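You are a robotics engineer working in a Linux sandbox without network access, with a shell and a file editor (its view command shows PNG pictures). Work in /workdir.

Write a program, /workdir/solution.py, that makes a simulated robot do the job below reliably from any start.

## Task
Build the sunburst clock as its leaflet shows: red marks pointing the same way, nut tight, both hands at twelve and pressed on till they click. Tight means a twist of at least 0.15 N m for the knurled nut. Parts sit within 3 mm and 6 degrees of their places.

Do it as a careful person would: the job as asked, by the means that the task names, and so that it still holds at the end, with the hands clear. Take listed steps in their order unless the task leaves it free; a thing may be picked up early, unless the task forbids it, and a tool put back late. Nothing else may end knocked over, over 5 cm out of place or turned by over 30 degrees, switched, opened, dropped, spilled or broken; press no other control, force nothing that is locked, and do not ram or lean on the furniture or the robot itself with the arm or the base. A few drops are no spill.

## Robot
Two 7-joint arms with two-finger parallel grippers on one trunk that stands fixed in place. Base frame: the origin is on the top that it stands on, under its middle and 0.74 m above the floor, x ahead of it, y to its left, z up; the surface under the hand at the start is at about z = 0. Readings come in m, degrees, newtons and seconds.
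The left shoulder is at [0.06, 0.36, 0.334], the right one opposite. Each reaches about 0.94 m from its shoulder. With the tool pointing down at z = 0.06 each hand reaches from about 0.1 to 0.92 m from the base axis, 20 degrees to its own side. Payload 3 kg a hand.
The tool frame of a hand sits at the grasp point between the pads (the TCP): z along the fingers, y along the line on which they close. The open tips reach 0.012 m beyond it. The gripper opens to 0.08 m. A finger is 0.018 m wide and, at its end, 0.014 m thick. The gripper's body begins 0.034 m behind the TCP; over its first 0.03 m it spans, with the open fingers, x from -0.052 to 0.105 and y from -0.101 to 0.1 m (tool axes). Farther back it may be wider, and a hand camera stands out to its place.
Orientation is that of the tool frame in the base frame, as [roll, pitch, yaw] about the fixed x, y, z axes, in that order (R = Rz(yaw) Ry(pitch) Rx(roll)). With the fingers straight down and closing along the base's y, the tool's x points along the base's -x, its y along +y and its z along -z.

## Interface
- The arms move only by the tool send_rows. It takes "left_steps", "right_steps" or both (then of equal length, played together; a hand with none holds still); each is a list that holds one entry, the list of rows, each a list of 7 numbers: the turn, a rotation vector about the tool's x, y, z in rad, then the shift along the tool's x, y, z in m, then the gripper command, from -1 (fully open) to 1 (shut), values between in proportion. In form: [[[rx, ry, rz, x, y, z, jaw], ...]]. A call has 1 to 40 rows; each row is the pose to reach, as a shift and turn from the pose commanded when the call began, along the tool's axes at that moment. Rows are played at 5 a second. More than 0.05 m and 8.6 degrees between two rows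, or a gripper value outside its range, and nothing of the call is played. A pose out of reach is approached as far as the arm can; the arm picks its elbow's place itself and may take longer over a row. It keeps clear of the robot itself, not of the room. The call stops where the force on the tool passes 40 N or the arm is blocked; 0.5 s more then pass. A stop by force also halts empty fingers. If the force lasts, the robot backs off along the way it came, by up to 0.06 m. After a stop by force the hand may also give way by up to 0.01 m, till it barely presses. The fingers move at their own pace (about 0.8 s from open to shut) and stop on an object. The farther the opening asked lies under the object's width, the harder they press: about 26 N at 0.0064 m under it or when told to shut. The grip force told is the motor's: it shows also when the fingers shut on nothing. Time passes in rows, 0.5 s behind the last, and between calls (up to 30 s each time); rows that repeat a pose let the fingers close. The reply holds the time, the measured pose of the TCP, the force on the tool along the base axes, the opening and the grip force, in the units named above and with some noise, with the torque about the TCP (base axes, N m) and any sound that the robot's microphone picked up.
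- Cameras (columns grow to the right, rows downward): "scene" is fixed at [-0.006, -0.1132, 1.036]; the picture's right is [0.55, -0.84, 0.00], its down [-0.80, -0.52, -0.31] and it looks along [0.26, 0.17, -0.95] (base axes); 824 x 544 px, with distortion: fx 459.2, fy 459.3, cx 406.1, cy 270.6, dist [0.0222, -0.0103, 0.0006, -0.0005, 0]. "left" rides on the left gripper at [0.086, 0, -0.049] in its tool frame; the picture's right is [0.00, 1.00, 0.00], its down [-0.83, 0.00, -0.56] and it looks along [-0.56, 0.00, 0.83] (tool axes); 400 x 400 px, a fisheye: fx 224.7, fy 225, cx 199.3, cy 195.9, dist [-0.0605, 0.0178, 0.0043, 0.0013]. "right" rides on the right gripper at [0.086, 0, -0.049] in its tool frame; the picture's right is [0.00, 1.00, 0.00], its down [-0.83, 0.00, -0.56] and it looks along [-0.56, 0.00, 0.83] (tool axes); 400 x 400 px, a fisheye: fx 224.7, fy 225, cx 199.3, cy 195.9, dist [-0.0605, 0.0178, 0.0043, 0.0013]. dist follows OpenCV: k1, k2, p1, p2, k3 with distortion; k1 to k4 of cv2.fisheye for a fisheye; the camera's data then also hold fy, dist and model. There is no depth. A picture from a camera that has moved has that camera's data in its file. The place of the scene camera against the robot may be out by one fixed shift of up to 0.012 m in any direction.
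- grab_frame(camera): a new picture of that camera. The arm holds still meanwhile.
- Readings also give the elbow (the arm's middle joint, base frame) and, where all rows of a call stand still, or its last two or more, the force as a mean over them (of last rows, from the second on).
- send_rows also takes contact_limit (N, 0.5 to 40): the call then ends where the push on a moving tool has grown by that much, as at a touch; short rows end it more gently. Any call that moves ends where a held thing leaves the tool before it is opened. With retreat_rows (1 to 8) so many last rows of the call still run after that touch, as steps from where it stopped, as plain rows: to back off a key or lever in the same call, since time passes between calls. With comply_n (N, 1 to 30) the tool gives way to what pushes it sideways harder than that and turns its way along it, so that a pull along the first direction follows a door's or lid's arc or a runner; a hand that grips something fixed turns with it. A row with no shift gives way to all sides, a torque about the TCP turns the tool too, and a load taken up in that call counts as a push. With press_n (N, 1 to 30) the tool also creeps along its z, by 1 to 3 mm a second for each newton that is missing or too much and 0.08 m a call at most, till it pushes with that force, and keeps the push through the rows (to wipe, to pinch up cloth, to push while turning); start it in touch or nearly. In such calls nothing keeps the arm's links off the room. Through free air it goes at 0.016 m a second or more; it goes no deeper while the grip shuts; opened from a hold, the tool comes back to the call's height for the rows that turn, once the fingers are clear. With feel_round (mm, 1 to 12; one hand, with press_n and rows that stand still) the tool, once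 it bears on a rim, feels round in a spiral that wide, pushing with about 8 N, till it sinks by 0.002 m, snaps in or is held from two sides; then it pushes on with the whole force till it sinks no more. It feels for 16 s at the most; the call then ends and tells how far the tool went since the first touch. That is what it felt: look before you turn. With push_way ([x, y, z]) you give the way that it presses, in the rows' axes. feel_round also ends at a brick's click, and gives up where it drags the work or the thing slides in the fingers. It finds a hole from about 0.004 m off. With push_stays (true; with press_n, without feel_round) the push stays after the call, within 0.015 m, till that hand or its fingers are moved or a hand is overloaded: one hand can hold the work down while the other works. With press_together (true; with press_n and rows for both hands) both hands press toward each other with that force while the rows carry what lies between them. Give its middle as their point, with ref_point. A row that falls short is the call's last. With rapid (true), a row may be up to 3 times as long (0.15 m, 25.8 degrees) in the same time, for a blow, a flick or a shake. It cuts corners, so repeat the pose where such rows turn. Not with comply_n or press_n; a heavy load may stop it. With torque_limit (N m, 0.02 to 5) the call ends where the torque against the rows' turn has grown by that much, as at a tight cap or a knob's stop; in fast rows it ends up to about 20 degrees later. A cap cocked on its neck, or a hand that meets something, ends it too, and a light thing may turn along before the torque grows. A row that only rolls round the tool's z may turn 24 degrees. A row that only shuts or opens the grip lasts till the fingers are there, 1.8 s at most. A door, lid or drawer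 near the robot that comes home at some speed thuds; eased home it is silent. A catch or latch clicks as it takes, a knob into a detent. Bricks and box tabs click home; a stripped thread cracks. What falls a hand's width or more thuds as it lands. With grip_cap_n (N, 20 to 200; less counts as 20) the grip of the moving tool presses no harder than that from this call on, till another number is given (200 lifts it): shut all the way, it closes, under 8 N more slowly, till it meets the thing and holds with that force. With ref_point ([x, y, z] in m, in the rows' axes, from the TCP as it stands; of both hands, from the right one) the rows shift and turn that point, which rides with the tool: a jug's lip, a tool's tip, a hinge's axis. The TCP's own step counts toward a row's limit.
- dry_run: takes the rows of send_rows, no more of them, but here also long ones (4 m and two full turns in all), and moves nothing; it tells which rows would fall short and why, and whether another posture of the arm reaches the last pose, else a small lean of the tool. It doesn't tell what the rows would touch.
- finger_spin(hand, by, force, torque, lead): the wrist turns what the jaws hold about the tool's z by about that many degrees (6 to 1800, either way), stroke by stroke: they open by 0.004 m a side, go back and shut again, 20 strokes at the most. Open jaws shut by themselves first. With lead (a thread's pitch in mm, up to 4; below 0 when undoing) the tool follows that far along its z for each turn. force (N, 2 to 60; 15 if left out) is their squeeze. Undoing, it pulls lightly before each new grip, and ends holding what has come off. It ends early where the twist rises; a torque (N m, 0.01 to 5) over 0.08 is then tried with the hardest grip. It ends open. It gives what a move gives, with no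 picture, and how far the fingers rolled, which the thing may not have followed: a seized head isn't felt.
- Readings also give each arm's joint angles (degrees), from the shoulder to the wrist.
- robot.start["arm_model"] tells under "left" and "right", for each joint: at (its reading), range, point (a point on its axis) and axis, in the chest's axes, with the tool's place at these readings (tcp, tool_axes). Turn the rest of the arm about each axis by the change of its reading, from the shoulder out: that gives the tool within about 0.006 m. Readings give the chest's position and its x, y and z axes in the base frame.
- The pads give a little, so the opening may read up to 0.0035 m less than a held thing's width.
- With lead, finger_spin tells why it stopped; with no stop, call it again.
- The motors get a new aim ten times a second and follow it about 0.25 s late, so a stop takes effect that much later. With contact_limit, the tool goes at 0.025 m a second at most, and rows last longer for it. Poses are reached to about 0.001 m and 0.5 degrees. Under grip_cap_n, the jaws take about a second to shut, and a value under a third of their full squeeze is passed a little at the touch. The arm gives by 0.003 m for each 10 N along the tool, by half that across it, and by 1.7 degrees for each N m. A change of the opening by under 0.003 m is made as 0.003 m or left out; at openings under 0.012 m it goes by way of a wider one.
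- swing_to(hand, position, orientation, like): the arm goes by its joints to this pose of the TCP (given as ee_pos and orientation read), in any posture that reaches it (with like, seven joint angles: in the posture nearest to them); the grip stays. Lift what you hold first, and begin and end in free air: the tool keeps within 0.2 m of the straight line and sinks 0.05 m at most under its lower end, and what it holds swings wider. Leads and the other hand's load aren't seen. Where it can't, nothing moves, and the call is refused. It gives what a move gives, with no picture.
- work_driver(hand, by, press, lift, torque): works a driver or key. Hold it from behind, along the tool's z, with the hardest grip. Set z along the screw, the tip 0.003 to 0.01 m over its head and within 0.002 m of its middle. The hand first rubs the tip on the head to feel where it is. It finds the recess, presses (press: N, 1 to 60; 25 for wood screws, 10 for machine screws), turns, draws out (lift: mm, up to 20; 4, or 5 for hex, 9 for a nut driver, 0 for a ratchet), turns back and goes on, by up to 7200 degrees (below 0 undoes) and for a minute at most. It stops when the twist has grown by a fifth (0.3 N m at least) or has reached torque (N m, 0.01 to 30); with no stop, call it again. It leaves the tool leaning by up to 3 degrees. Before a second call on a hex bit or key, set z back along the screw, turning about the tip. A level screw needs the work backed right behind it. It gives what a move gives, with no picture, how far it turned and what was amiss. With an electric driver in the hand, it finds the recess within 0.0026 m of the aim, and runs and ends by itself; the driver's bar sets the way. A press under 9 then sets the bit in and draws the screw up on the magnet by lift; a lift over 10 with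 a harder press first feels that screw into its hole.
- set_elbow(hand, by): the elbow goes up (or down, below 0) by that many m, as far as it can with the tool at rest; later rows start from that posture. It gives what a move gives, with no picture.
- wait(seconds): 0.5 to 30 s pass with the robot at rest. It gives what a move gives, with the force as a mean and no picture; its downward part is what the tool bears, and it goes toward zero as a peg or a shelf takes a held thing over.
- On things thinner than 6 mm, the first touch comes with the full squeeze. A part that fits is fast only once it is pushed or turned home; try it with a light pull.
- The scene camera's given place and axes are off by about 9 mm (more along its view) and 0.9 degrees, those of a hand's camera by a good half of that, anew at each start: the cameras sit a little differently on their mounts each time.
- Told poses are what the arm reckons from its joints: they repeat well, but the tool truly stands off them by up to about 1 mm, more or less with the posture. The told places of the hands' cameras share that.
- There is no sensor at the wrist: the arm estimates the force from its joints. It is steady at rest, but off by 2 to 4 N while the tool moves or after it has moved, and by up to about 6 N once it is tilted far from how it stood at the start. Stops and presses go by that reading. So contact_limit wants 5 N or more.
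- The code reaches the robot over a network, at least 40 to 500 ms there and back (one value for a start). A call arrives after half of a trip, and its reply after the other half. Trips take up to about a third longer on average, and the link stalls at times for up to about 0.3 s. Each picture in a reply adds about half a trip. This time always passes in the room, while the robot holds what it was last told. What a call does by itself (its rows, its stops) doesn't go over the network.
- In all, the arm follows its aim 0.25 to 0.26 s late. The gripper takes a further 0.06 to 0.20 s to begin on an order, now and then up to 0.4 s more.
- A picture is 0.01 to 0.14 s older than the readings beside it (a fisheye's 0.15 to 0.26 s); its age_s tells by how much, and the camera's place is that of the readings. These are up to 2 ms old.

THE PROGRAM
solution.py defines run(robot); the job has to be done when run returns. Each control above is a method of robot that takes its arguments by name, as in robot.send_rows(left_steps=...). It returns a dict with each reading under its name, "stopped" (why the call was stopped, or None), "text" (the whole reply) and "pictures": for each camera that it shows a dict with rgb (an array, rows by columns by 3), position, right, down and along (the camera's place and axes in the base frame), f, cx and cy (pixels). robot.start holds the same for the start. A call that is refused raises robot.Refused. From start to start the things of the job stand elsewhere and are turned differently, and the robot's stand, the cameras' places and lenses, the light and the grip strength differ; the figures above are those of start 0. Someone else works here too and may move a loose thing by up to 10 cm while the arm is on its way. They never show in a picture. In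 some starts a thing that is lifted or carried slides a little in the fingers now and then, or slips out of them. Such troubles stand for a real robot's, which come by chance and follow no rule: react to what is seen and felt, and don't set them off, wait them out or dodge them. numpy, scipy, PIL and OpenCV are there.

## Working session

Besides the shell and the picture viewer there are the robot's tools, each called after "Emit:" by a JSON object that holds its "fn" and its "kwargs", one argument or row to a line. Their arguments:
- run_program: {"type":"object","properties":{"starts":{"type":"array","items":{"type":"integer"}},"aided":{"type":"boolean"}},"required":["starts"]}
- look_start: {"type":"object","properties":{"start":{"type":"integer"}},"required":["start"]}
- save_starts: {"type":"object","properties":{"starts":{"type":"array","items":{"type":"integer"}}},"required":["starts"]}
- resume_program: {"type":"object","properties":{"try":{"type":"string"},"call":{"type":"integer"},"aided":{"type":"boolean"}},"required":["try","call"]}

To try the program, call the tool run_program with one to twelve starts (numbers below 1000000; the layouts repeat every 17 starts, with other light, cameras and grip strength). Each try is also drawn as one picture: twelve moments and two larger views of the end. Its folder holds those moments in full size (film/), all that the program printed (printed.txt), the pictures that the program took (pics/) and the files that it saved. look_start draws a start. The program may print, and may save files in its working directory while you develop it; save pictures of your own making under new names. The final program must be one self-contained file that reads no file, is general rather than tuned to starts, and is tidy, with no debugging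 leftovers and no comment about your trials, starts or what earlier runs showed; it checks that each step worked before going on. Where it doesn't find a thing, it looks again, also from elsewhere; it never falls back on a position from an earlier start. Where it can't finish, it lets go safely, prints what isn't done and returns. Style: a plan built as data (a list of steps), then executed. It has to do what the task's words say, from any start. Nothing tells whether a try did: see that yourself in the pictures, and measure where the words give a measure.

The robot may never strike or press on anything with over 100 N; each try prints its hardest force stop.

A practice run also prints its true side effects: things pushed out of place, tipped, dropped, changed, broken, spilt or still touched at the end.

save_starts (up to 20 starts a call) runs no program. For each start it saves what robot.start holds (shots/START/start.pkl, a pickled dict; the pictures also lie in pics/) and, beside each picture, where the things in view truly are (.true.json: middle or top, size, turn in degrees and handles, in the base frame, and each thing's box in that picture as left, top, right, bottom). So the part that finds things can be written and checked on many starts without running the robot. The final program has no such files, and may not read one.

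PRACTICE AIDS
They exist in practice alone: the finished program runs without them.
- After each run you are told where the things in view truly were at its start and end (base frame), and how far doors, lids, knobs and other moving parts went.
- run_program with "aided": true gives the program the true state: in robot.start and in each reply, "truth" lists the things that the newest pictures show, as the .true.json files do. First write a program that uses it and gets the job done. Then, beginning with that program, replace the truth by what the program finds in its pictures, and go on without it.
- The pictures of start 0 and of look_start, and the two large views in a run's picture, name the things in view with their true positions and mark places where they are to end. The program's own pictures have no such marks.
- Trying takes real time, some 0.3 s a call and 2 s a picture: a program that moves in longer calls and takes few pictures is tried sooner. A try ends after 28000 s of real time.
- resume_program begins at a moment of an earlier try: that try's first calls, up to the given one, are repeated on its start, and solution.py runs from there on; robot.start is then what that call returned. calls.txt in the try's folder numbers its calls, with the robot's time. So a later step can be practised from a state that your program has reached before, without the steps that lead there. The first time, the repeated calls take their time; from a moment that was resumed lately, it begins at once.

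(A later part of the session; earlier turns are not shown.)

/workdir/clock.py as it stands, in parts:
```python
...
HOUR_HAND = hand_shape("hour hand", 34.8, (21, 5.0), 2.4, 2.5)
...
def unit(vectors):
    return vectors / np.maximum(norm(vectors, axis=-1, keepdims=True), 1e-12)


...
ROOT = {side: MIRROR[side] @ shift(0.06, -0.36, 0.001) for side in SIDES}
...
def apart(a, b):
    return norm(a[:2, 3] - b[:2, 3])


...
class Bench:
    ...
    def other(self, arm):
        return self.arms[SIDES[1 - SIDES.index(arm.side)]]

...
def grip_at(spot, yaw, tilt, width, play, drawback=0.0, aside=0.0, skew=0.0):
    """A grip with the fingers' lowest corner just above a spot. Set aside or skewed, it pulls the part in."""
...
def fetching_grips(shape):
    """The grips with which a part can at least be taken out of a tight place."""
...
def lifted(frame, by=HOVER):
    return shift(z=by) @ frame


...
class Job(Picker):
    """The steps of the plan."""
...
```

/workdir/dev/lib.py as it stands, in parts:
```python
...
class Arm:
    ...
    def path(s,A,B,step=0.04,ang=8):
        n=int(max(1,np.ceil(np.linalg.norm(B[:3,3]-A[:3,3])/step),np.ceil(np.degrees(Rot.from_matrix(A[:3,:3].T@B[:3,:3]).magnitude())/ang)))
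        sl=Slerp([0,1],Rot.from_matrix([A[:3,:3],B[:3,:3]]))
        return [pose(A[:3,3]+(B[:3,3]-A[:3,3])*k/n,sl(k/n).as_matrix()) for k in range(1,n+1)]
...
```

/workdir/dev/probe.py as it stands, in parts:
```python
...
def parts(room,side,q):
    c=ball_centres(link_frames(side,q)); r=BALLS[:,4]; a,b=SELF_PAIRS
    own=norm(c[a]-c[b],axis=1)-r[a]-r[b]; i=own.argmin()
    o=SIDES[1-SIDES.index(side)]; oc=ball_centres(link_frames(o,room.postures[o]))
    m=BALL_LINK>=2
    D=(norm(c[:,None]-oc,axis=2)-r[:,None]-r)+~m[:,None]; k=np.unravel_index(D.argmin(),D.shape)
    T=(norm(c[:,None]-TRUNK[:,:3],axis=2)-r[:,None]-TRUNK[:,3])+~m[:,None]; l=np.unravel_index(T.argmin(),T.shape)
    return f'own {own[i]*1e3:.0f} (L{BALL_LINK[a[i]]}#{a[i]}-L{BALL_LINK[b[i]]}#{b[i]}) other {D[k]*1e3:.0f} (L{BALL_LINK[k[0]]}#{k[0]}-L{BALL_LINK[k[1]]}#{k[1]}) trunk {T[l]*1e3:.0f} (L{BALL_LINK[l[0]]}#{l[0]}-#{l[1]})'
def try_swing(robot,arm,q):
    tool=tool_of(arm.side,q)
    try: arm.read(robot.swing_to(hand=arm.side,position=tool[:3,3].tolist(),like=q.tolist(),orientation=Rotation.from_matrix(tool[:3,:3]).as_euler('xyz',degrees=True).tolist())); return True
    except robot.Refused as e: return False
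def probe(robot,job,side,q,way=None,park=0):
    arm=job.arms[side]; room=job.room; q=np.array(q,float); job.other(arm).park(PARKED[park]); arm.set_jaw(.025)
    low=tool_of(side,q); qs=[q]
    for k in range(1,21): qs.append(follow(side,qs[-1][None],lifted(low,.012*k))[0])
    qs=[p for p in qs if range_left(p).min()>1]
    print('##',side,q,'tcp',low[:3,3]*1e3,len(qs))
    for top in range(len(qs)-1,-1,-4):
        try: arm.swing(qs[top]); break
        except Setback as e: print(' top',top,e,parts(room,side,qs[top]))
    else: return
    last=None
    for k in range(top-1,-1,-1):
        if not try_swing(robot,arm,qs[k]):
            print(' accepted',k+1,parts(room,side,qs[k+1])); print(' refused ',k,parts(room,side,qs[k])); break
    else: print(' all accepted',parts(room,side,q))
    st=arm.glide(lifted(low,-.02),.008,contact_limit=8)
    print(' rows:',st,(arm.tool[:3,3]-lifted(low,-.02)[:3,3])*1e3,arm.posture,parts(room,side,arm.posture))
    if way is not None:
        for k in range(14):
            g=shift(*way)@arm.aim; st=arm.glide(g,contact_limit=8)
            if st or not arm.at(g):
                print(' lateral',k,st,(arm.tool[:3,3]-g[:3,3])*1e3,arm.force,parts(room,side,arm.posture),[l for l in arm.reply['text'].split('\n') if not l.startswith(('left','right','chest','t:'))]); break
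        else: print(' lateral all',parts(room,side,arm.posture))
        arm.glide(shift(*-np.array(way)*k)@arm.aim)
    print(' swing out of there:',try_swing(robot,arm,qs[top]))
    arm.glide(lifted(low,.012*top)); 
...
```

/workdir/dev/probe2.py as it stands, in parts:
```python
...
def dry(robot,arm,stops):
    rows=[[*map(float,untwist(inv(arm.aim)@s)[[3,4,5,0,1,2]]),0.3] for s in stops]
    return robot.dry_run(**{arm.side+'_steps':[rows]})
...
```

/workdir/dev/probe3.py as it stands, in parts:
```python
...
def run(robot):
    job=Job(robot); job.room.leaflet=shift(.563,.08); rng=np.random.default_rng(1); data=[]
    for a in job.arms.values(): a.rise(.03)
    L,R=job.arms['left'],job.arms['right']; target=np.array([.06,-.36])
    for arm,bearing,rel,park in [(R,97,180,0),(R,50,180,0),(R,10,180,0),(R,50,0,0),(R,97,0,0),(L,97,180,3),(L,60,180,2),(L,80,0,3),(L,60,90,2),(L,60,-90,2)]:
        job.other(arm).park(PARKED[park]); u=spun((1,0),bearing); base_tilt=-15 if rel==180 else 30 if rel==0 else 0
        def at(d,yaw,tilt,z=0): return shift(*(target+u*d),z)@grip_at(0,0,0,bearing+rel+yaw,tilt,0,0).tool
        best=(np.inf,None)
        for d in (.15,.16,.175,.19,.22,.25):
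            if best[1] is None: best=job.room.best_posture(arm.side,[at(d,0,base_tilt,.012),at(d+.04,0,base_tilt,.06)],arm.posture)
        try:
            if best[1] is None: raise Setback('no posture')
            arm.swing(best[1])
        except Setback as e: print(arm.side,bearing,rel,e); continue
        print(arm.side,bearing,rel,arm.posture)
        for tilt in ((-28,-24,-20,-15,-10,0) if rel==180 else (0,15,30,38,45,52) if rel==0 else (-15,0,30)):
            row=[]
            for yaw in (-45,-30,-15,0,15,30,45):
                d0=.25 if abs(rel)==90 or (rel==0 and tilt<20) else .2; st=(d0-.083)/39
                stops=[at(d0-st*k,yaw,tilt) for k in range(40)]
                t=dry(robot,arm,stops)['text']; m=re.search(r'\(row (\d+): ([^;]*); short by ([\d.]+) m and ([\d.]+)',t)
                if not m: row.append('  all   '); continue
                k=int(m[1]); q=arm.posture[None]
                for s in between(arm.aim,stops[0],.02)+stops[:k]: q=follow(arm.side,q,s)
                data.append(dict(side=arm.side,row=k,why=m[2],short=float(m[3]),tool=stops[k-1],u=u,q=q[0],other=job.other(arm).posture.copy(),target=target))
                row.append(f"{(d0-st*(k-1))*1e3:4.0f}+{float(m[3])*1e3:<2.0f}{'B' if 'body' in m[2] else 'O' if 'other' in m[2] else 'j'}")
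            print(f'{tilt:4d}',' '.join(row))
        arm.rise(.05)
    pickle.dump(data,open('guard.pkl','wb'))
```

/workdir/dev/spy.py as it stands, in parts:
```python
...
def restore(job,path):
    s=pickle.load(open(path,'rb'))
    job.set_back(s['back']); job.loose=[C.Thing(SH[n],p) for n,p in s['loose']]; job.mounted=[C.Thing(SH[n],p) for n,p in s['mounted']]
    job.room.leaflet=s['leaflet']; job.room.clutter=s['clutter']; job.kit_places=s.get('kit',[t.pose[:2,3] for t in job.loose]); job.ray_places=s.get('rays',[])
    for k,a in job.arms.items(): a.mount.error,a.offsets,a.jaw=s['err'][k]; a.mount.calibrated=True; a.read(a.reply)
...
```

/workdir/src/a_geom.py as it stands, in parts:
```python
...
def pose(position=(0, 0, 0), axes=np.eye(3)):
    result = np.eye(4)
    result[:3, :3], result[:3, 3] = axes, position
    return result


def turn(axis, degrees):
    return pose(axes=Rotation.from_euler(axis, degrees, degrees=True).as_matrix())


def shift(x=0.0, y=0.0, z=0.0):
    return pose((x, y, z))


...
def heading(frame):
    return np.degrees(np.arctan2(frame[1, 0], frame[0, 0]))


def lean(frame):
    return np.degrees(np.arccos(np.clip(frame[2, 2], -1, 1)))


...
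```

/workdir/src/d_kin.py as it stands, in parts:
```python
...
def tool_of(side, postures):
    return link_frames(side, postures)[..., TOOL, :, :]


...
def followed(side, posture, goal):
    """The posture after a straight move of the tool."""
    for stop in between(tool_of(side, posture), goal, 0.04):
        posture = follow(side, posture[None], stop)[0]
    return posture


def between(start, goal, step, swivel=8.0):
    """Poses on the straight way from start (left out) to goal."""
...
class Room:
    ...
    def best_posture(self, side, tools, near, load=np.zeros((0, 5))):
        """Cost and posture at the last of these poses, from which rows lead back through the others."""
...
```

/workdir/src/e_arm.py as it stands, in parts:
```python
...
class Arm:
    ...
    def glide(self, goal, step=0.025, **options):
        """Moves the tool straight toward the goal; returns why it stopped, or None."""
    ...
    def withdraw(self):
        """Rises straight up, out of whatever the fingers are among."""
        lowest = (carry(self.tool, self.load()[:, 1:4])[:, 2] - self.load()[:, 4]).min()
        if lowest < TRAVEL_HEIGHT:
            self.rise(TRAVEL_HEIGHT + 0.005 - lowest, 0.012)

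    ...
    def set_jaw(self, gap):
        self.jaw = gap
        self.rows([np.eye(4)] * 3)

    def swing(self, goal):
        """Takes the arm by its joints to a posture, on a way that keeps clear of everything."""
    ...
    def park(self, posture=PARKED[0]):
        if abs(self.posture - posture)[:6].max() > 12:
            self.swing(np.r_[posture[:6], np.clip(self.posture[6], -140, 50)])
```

View /workdir/dev/v.png

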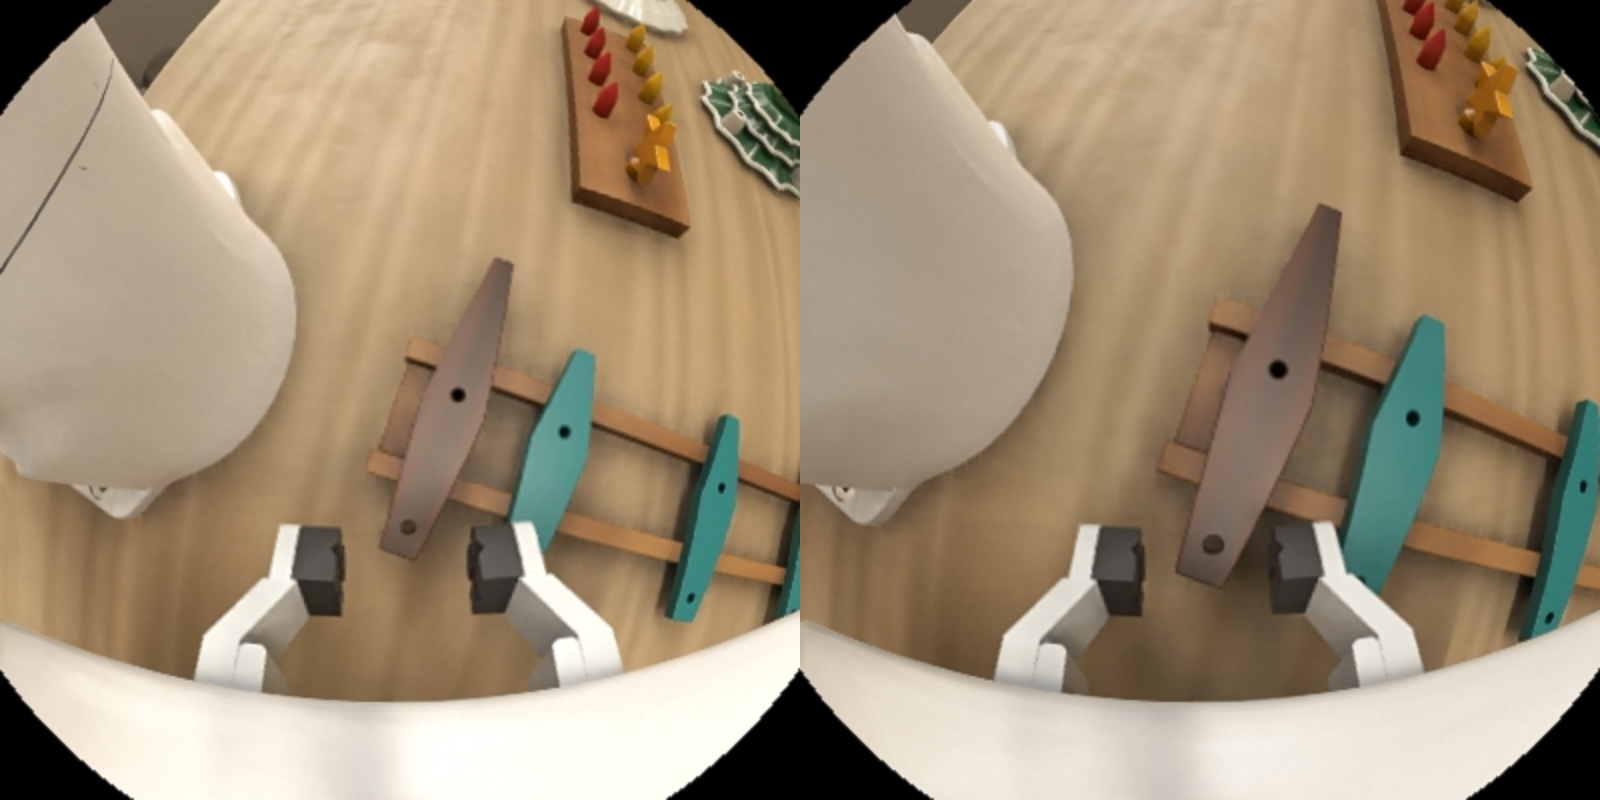

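```bash
cd /workdir; cat > dev/probe4.py <<'E'
from probe2 import *
import spy,re
def test(robot,job,side,tool,near,opening):
    arm=job.arms[side]; job.other(arm).park(); arm.set_jaw(opening)
    base=min(ROOT.values(),key=lambda r:apart(r,tool)); u=unit(np.r_[tool[:2,3]-base[:2,3],0])
    c,q=job.room.best_posture(side,[tool,lifted(tool)],np.array(near,float))
    if q is None: print(side,'no posture'); return
    print('##',side,q,'tilt',round(180-lean(tool)),'open',opening,parts(job.room,side,q))
    qs=[followed(side,q,shift(*u*d)@lifted(tool)) for d in np.arange(0,.061,.005)]
    try: arm.swing(qs[-1])
    except Setback as e: print('  gate',e); return
    stops=between(arm.aim,lifted(tool),.005)+between(lifted(tool),tool,.005)
    print('  dry',dry(robot,arm,stops)['text'][:200].replace('\n',' '))
    for gap in (opening,.01):
        arm.set_jaw(gap)
        for k in range(len(qs)-2,-1,-1):
            if not try_swing(robot,arm,qs[k]): print('  gap',gap,'refused at',k*5,parts(job.room,side,qs[k])); break
        else: print('  gap',gap,'all accepted')
        st=arm.glide(lifted(tool),.005,contact_limit=8); print('  rows',st,(arm.tool[:3,3]-lifted(tool)[:3,3])*1e3,'out',try_swing(robot,arm,qs[-1]))
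        arm.glide(tool_of(side,qs[-1]))
def run(robot):
    job=Job(robot); spy.restore(job,'/workdir/runs/023_start5/state2.pkl')
    for a in job.arms.values(): a.withdraw()
    ray=min(job.loose,key=lambda t:apart(t.pose,ROOT['left']))
    g=lambda x,t,s: ray.pose@grip_at((x,0,0),0,t,.02,.005,skew=s).tool
    test(robot,job,'right',g(-.052,38,22),[45,45,26,116,-41,-10,-180],.033)
    test(robot,job,'right',g(-.04,50,22),[65,39,15,104,124,14,32],.035)
    test(robot,job,'left',g(-.04,50,22),[-25,-47,104,172,36,62,-54],.035)
    hand=shift(.0463,-.2486,0)@turn('z',-158)
    G=[x for x in fetching_grips(HOUR_HAND) if x.opening>.079 and abs(heading(x.tool)-50)<1 and lean(x.tool)<131 and x.tool[0,3]>0][0]
    job.loose=[]
    test(robot,job,'right',hand@G.tool,[49,2,42,172,17,56,4],.08)
    test(robot,job,'left',hand@G.tool,[98,30,-3,121,150,23,21],.08)
E
cat > solution.py <<'E'
import sys; sys.path[:0]=['/workdir','/workdir/dev']
import probe4
def run(robot): probe4.run(robot)
E
```

```text
(no output)
```

Emit:
{"fn": "resume_program", "kwargs": {
  "try": "023_start5",
  "call": 109
}}

```text
start 5: the program ran to its end; ended at 226 s after 54 calls; force stops 0; side effects: none; picture: runs/024_start5/film.png
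truly, at the start (base frame, m): clock back middle [0.304, 0.062, 0.028], turned -107.0 degrees; long brown ray middle [0.205, 0.352, 0.014], turned 80.0 degrees; long brown ray middle [0.298, 0.339, 0.014], turned 82.0 degrees; long brown ray middle [0.39, 0.326, 0.014], turned 84.0 degrees; short teal ray middle [0.249, 0.332, 0.014], turned 80.0 degrees; short teal ray middle [0.342, 0.319, 0.014], turned 82.0 degrees; short teal ray middle [0.435, 0.306, 0.014], turned 84.0 degrees; clock dial middle [0.444, -0.258, 0.007], turned -133.0 degrees; knurled nut middle [0.312, -0.175, 0.005], turned -1.0 degrees; short hour hand middle [0.307, -0.236, 0.005], turned 68.0 degrees; long minute hand middle [0.235, -0.258, 0.005], turned -110.0 degrees; clock leaflet middle [0.66, 0.082, 0.133], turned -91.0 degrees; medium tree tier middle [0.445, 0.635, 0.031], turned -108.0 degrees; ray rest middle [0.317, 0.328, 0.005], turned -98.0 degrees; star middle [0.29, 0.5, 0.035], turned -90.0 degrees; yellow peg light middle [0.309, 0.547, 0.025], turned -150.0 degrees
truly, at the end (base frame, m): clock back middle [0.304, 0.062, 0.028], turned -107.0 degrees; long brown ray middle [0.205, 0.352, 0.014], turned 80.0 degrees; long brown ray middle [0.225, 0.002, 0.022], turned -137.0 degrees; long brown ray middle [0.384, 0.038, 0.022], turned -17.0 degrees; short teal ray middle [0.249, 0.332, 0.014], turned 80.0 degrees; short teal ray middle [0.342, 0.319, 0.014], turned 82.0 degrees; short teal ray middle [0.435, 0.306, 0.014], turned 84.0 degrees; clock dial middle [0.444, -0.258, 0.007], turned -133.0 degrees; knurled nut middle [0.312, -0.175, 0.005], turned -1.0 degrees; short hour hand middle [0.307, -0.236, 0.005], turned 68.0 degrees; long minute hand middle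 [0.235, -0.258, 0.005], turned -110.0 degrees
right no posture
right no posture
left no posture
## right [ 49.67   1.8   41.4  171.76  16.55  56.19   4.05] tilt 50 open 0.08 own 51 (L1#4-L8#43) other 283 (L6#28-L2#10) trunk 51 (L6#29-#38)
  gate the right arm found no free way
## left [ 97.8   29.93  -3.42 120.78 150.22  22.93  20.55] tilt 50 open 0.08 own 53 (L5#25-L8#43) other 46 (L5#24-L2#10) trunk 40 (L5#20-#12)
  dry left hand would fall short: row 12, 13, 14, 15, 16, 17, 18, 19, 20, 21, 22, 23, 24, 25 (row 12: the arm would meet the robot's body; short by 0.008 m and 0.0 degrees; another posture of the arm reache
  gap 0.08 refused at 10 own 53 (L5#25-L8#43) other 55 (L5#24-L2#10) trunk 37 (L5#20-#12)
  rows None [-3.86 11.07 -0.64] out True
  gap 0.01 all accepted
  rows None [ 0.24 -0.03 -0.34] out True
```

```bash
cd /workdir; wc -l src/*.py; cat dev/build.sh; cat src/a_geom.py src/b_shapes.py
```

```text
   77 src/a_geom.py
  162 src/b_shapes.py
  235 src/c_view.py
  265 src/d_kin.py
  146 src/e_arm.py
  245 src/f_bench.py
  281 src/g_grip.py
  319 src/h_job.py
   32 src/i_plan.py
 1762 total
#!/bin/bash
cat /workdir/src/[a-z]_*.py > /workdir/clock.py
"""Builds the sunburst clock: rays, dial, nut and hands, in the order of its leaflet.

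Every part is found by matching its known outline against the pictures of the hand
cameras, which are first calibrated on the clock back. Lengths are in m, angles in degrees.
"""
from collections import namedtuple
from contextlib import contextmanager
from itertools import chain, combinations_with_replacement, islice, product

import cv2
import numpy as np
from numpy.linalg import inv, norm
from scipy.spatial.transform import Rotation

MM = 0.001
SIDES = ("right", "left")


class Setback(Exception):
    """A step did not work out as planned; it may be tried again."""


# ---------------------------------------------------------------- poses

def pose(position=(0, 0, 0), axes=np.eye(3)):
    result = np.eye(4)
    result[:3, :3], result[:3, 3] = axes, position
    return result


def turn(axis, degrees):
    return pose(axes=Rotation.from_euler(axis, degrees, degrees=True).as_matrix())


def shift(x=0.0, y=0.0, z=0.0):
    return pose((x, y, z))


def twist(vector):
    """The pose of a shift (first three numbers) and a rotation vector (last three, rad)."""
    return pose(vector[:3], Rotation.from_rotvec(vector[3:]).as_matrix())


def untwist(frame):
    return np.r_[frame[:3, 3], Rotation.from_matrix(frame[:3, :3]).as_rotvec()]


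def carry(frame, points):
    return np.asarray(points) @ frame[:3, :3].T + frame[:3, 3]


def heading(frame):
    return np.degrees(np.arctan2(frame[1, 0], frame[0, 0]))


def lean(frame):
    return np.degrees(np.arccos(np.clip(frame[2, 2], -1, 1)))


def angle_of(frame):
    return np.degrees(norm(untwist(frame)[3:]))


def wrap(degrees):
    return (degrees + 180) % 360 - 180


def level(frame, z):
    """The same place and heading, lying flat at height z."""
    return shift(frame[0, 3], frame[1, 3], z) @ turn("z", heading(frame))


def downward(yaw=0.0, tilt=0.0):
    """Fingers down with the camera looking toward yaw; a positive tilt raises the camera."""
    return turn("z", yaw) @ turn("y", 180 + tilt)


# ---------------------------------------------------------------- the parts' shapes

# Weights on log(red, green, blue) that are higher inside an outline than outside it.
TONES = {"gold": (0.5, 0.45, -0.8), "red": (1.0, -1.0, 0.0), "teal": (-0.9, 0.7, 0.2),
         "brown": (1.6, -3.25, 1.6), "grey": (-1.0, -0.2, 0.9), "dark": (-0.4, -0.3, -0.1),
         "black": (-0.55, -0.2, 0.35), "paper": (-0.9, 0.0, 1.4)}
ALWAYS, NEAR, FAR = 0, 1, -1
CELL = 0.5 * MM

# Short pieces of outline, three points each, with the inside on their left.
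Edges = namedtuple("Edges", "points tangents bulge facing tone")


def circle(radius, x=0.0, y=0.0):
    angles = np.linspace(0, 2 * np.pi, 181)
    return np.c_[x + radius * np.cos(angles), y + radius * np.sin(angles)]


def mirrored(*half):
    """A closed outline from its left half, given from the front to the rear."""
    left = np.array(half, float)
    return np.vstack([left, left[::-1] * [1, -1], left[:1]])


def spun(outline, degrees):
    return np.asarray(outline, float) @ turn("z", degrees)[:2, :2].T


class Shape:
    """A part's outlines and heights, drawn in mm. Its x axis is the way that it points."""

    def __init__(self, name, pitch, reach, symmetry=1):
        self.name, self.pitch, self.symmetry = name, pitch, symmetry
        self.reach = reach * MM
        self.edges = None
        self.tops = np.zeros((int(2 * self.reach / CELL) + 1,) * 2, np.float32)
        self.corners = np.zeros((0, 3))

    def line(self, path, z, tone, facing=ALWAYS, bulge=0.0):
        path = np.c_[np.asarray(path, float), np.broadcast_to(z, len(path))]
        lengths = np.r_[0, norm(np.diff(path, axis=0), axis=1).cumsum()]
        count = max(round(lengths[-1] / self.pitch), 10 if np.allclose(path[0], path[-1]) else 2)
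        marks = (np.arange(3 * count) + 0.5) / (3 * count) * lengths[-1]

        def along(where):
            return np.stack([np.interp(where, lengths, axis) for axis in path.T], 1).reshape(count, 3, 3)

        tangents = along(marks + lengths[-1] / count / 6) - along(marks - lengths[-1] / count / 6)
        tangents /= norm(tangents, axis=2, keepdims=True)
        keep = (tangents[:, 0] * tangents[:, 2]).sum(1) > 0.85
        new = Edges(along(marks)[keep] * MM, tangents[keep],
                    *(np.full(keep.sum(), value) for value in (bulge * MM, facing, tone)))
        self.edges = new if self.edges is None else Edges(*map(np.concatenate, zip(self.edges, new)))

    def fill(self, outline, top):
        cells = (np.asarray(outline) * MM + self.reach) / CELL
        cv2.fillPoly(self.tops, [np.round(cells * 16).astype(np.int32)], top * MM, shift=4)
        self.corners = np.vstack([self.corners, np.c_[outline, np.zeros(len(outline))][::1 + len(outline) // 12] * MM])

    def prism(self, outline, bottom, top, tone):
        self.line(outline, top, tone, FAR)
        self.line(outline, bottom, tone, NEAR)
        self.fill(outline, top)

    def top_at(self, points):
        cells = np.round((points[..., :2] + self.reach) / CELL).astype(int).clip(0, len(self.tops) - 1)
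        return self.tops[cells[..., 1], cells[..., 0]]

    def hides(self, points, eye):
        """Which of these points, given in the part's frame, lie behind it when seen from the eye."""
        sight = (eye - points) / np.maximum(eye[2] - points[:, 2:], 1e-3)
        low = np.maximum(-points[:, 2:], 0) + 0.6 * MM
        rises = low + np.linspace(0, 1, 24) ** 1.5 * np.maximum(self.tops.max() - points[:, 2:] - low, 0)
        probes = points[:, None] + sight[:, None] * rises[..., None]
        return (probes[..., 2] < self.top_at(probes)).any(1)


def back_shape():
    shape = Shape("clock back", 5, 146)
    shape.line(circle(58.2), 18, "grey", FAR)
    for outline in (circle(100.4), circle(90.8)[::-1]):
        shape.line(outline, 18, "gold", FAR)
        shape.line(outline, 14.5, "gold", NEAR)
    for way in (1, -1):
        shape.line([(140, 1.8 * way), (100, 31.3 * way)][::way], 17.5, "red")
    shape.fill(mirrored((142, 0), (100, 31)), 18)
    for angle in range(30, 360, 60):
        shape.line(spun(circle(0.01, 132.8), angle), 13.5, "gold", bulge=6.8)
        shape.fill(spun(circle(6.8, 132.8), angle), 10)
        for span, way in product(((62, 87), (103, 122)), (1, -1)):
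            shape.line(spun([(x, 0) for x in span[::way]], angle), 13.5, "gold", bulge=1.75)
    for radius, top in ((58, 18), (7, 28), (4, 38), (2.5, 48), (1.5, 56)):
        shape.fill(circle(radius), top)
    return shape


def ray_shape(name, tip, tone):
    """Its origin is at its widest place."""
    shape = Shape(name, 4, 76)
    shape.prism(mirrored((tip, 4.5), (0, 13.4), (-60, 7.5)), 0, 8, tone)
    for x in (-48, 7):
        shape.line(circle(2.6, x), 8, "dark")
    return shape


def dial_shape():
    shape = Shape("dial", 4, 60)
    shape.line(circle(55), 10.6, "gold", FAR, bulge=2)
    shape.line(circle(57), 0, "gold", NEAR)
    shape.line(circle(53)[::-1], 3, "gold", NEAR)
    shape.line(mirrored((49.5, 0), (34, 8.3)), 3, "red")
    for angle, way in product(range(30, 360, 30), (1, -1)):
        shape.line(spun([(40, -way), (49, -way)][::way], angle), 3, "dark")
    shape.fill(circle(57), 13)
    shape.fill(circle(53), 3)
    return shape


def nut_shape():
    shape = Shape("nut", 3, 16, symmetry=360)
    shape.prism(circle(12.85), 0, 7.8, "gold")
    shape.line(circle(4.1), 8.4, "dark")
    return shape


def hand_shape(name, tip, waist, root, hole):
    shape = Shape(name, 2, 53)
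    blade = mirrored((tip, 0), waist, (6, root))
    for side in (blade[:3], blade[3:6]):
        shape.line(side, 0.5, "black")
    shape.fill(blade, 1)
    shape.prism(circle(5.9)[12:-12], 0, 8.8, "black")
    shape.line(circle(hole), 9, "dark")
    return shape


def leaflet_shape():
    """Its origin is the middle of its foot, and it leans along x."""
    shape = Shape("leaflet", 12, 215)
    shape.line([(0, 210), (0, -210)], 0, "paper")
    run = 1 / np.tan(np.radians(LEAFLET_SLOPE))
    for way in (1, -1):
        heights = np.array([4.0, 100])[::way]
        shape.line([(z * run, -210 * way) for z in heights], heights, "paper")
    return shape


LEAFLET_WIDTH, LEAFLET_HEIGHT, LEAFLET_SLOPE = 0.42, 0.265, 62.0
BACK, DIAL, NUT, LEAFLET = back_shape(), dial_shape(), nut_shape(), leaflet_shape()
BROWN_RAY = ray_shape("long brown ray", 72, "brown")
TEAL_RAY = ray_shape("short teal ray", 44, "teal")
HOUR_HAND = hand_shape("hour hand", 34.8, (21, 5.0), 2.4, 2.5)
MINUTE_HAND = hand_shape("minute hand", 50.5, (31, 3.45), 2.2, 1.55)


class Thing:
    """A part and where it is."""

    def __init__(self, shape, where, quality=1.0):
        self.shape, self.pose, self.quality = shape, where, quality
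```

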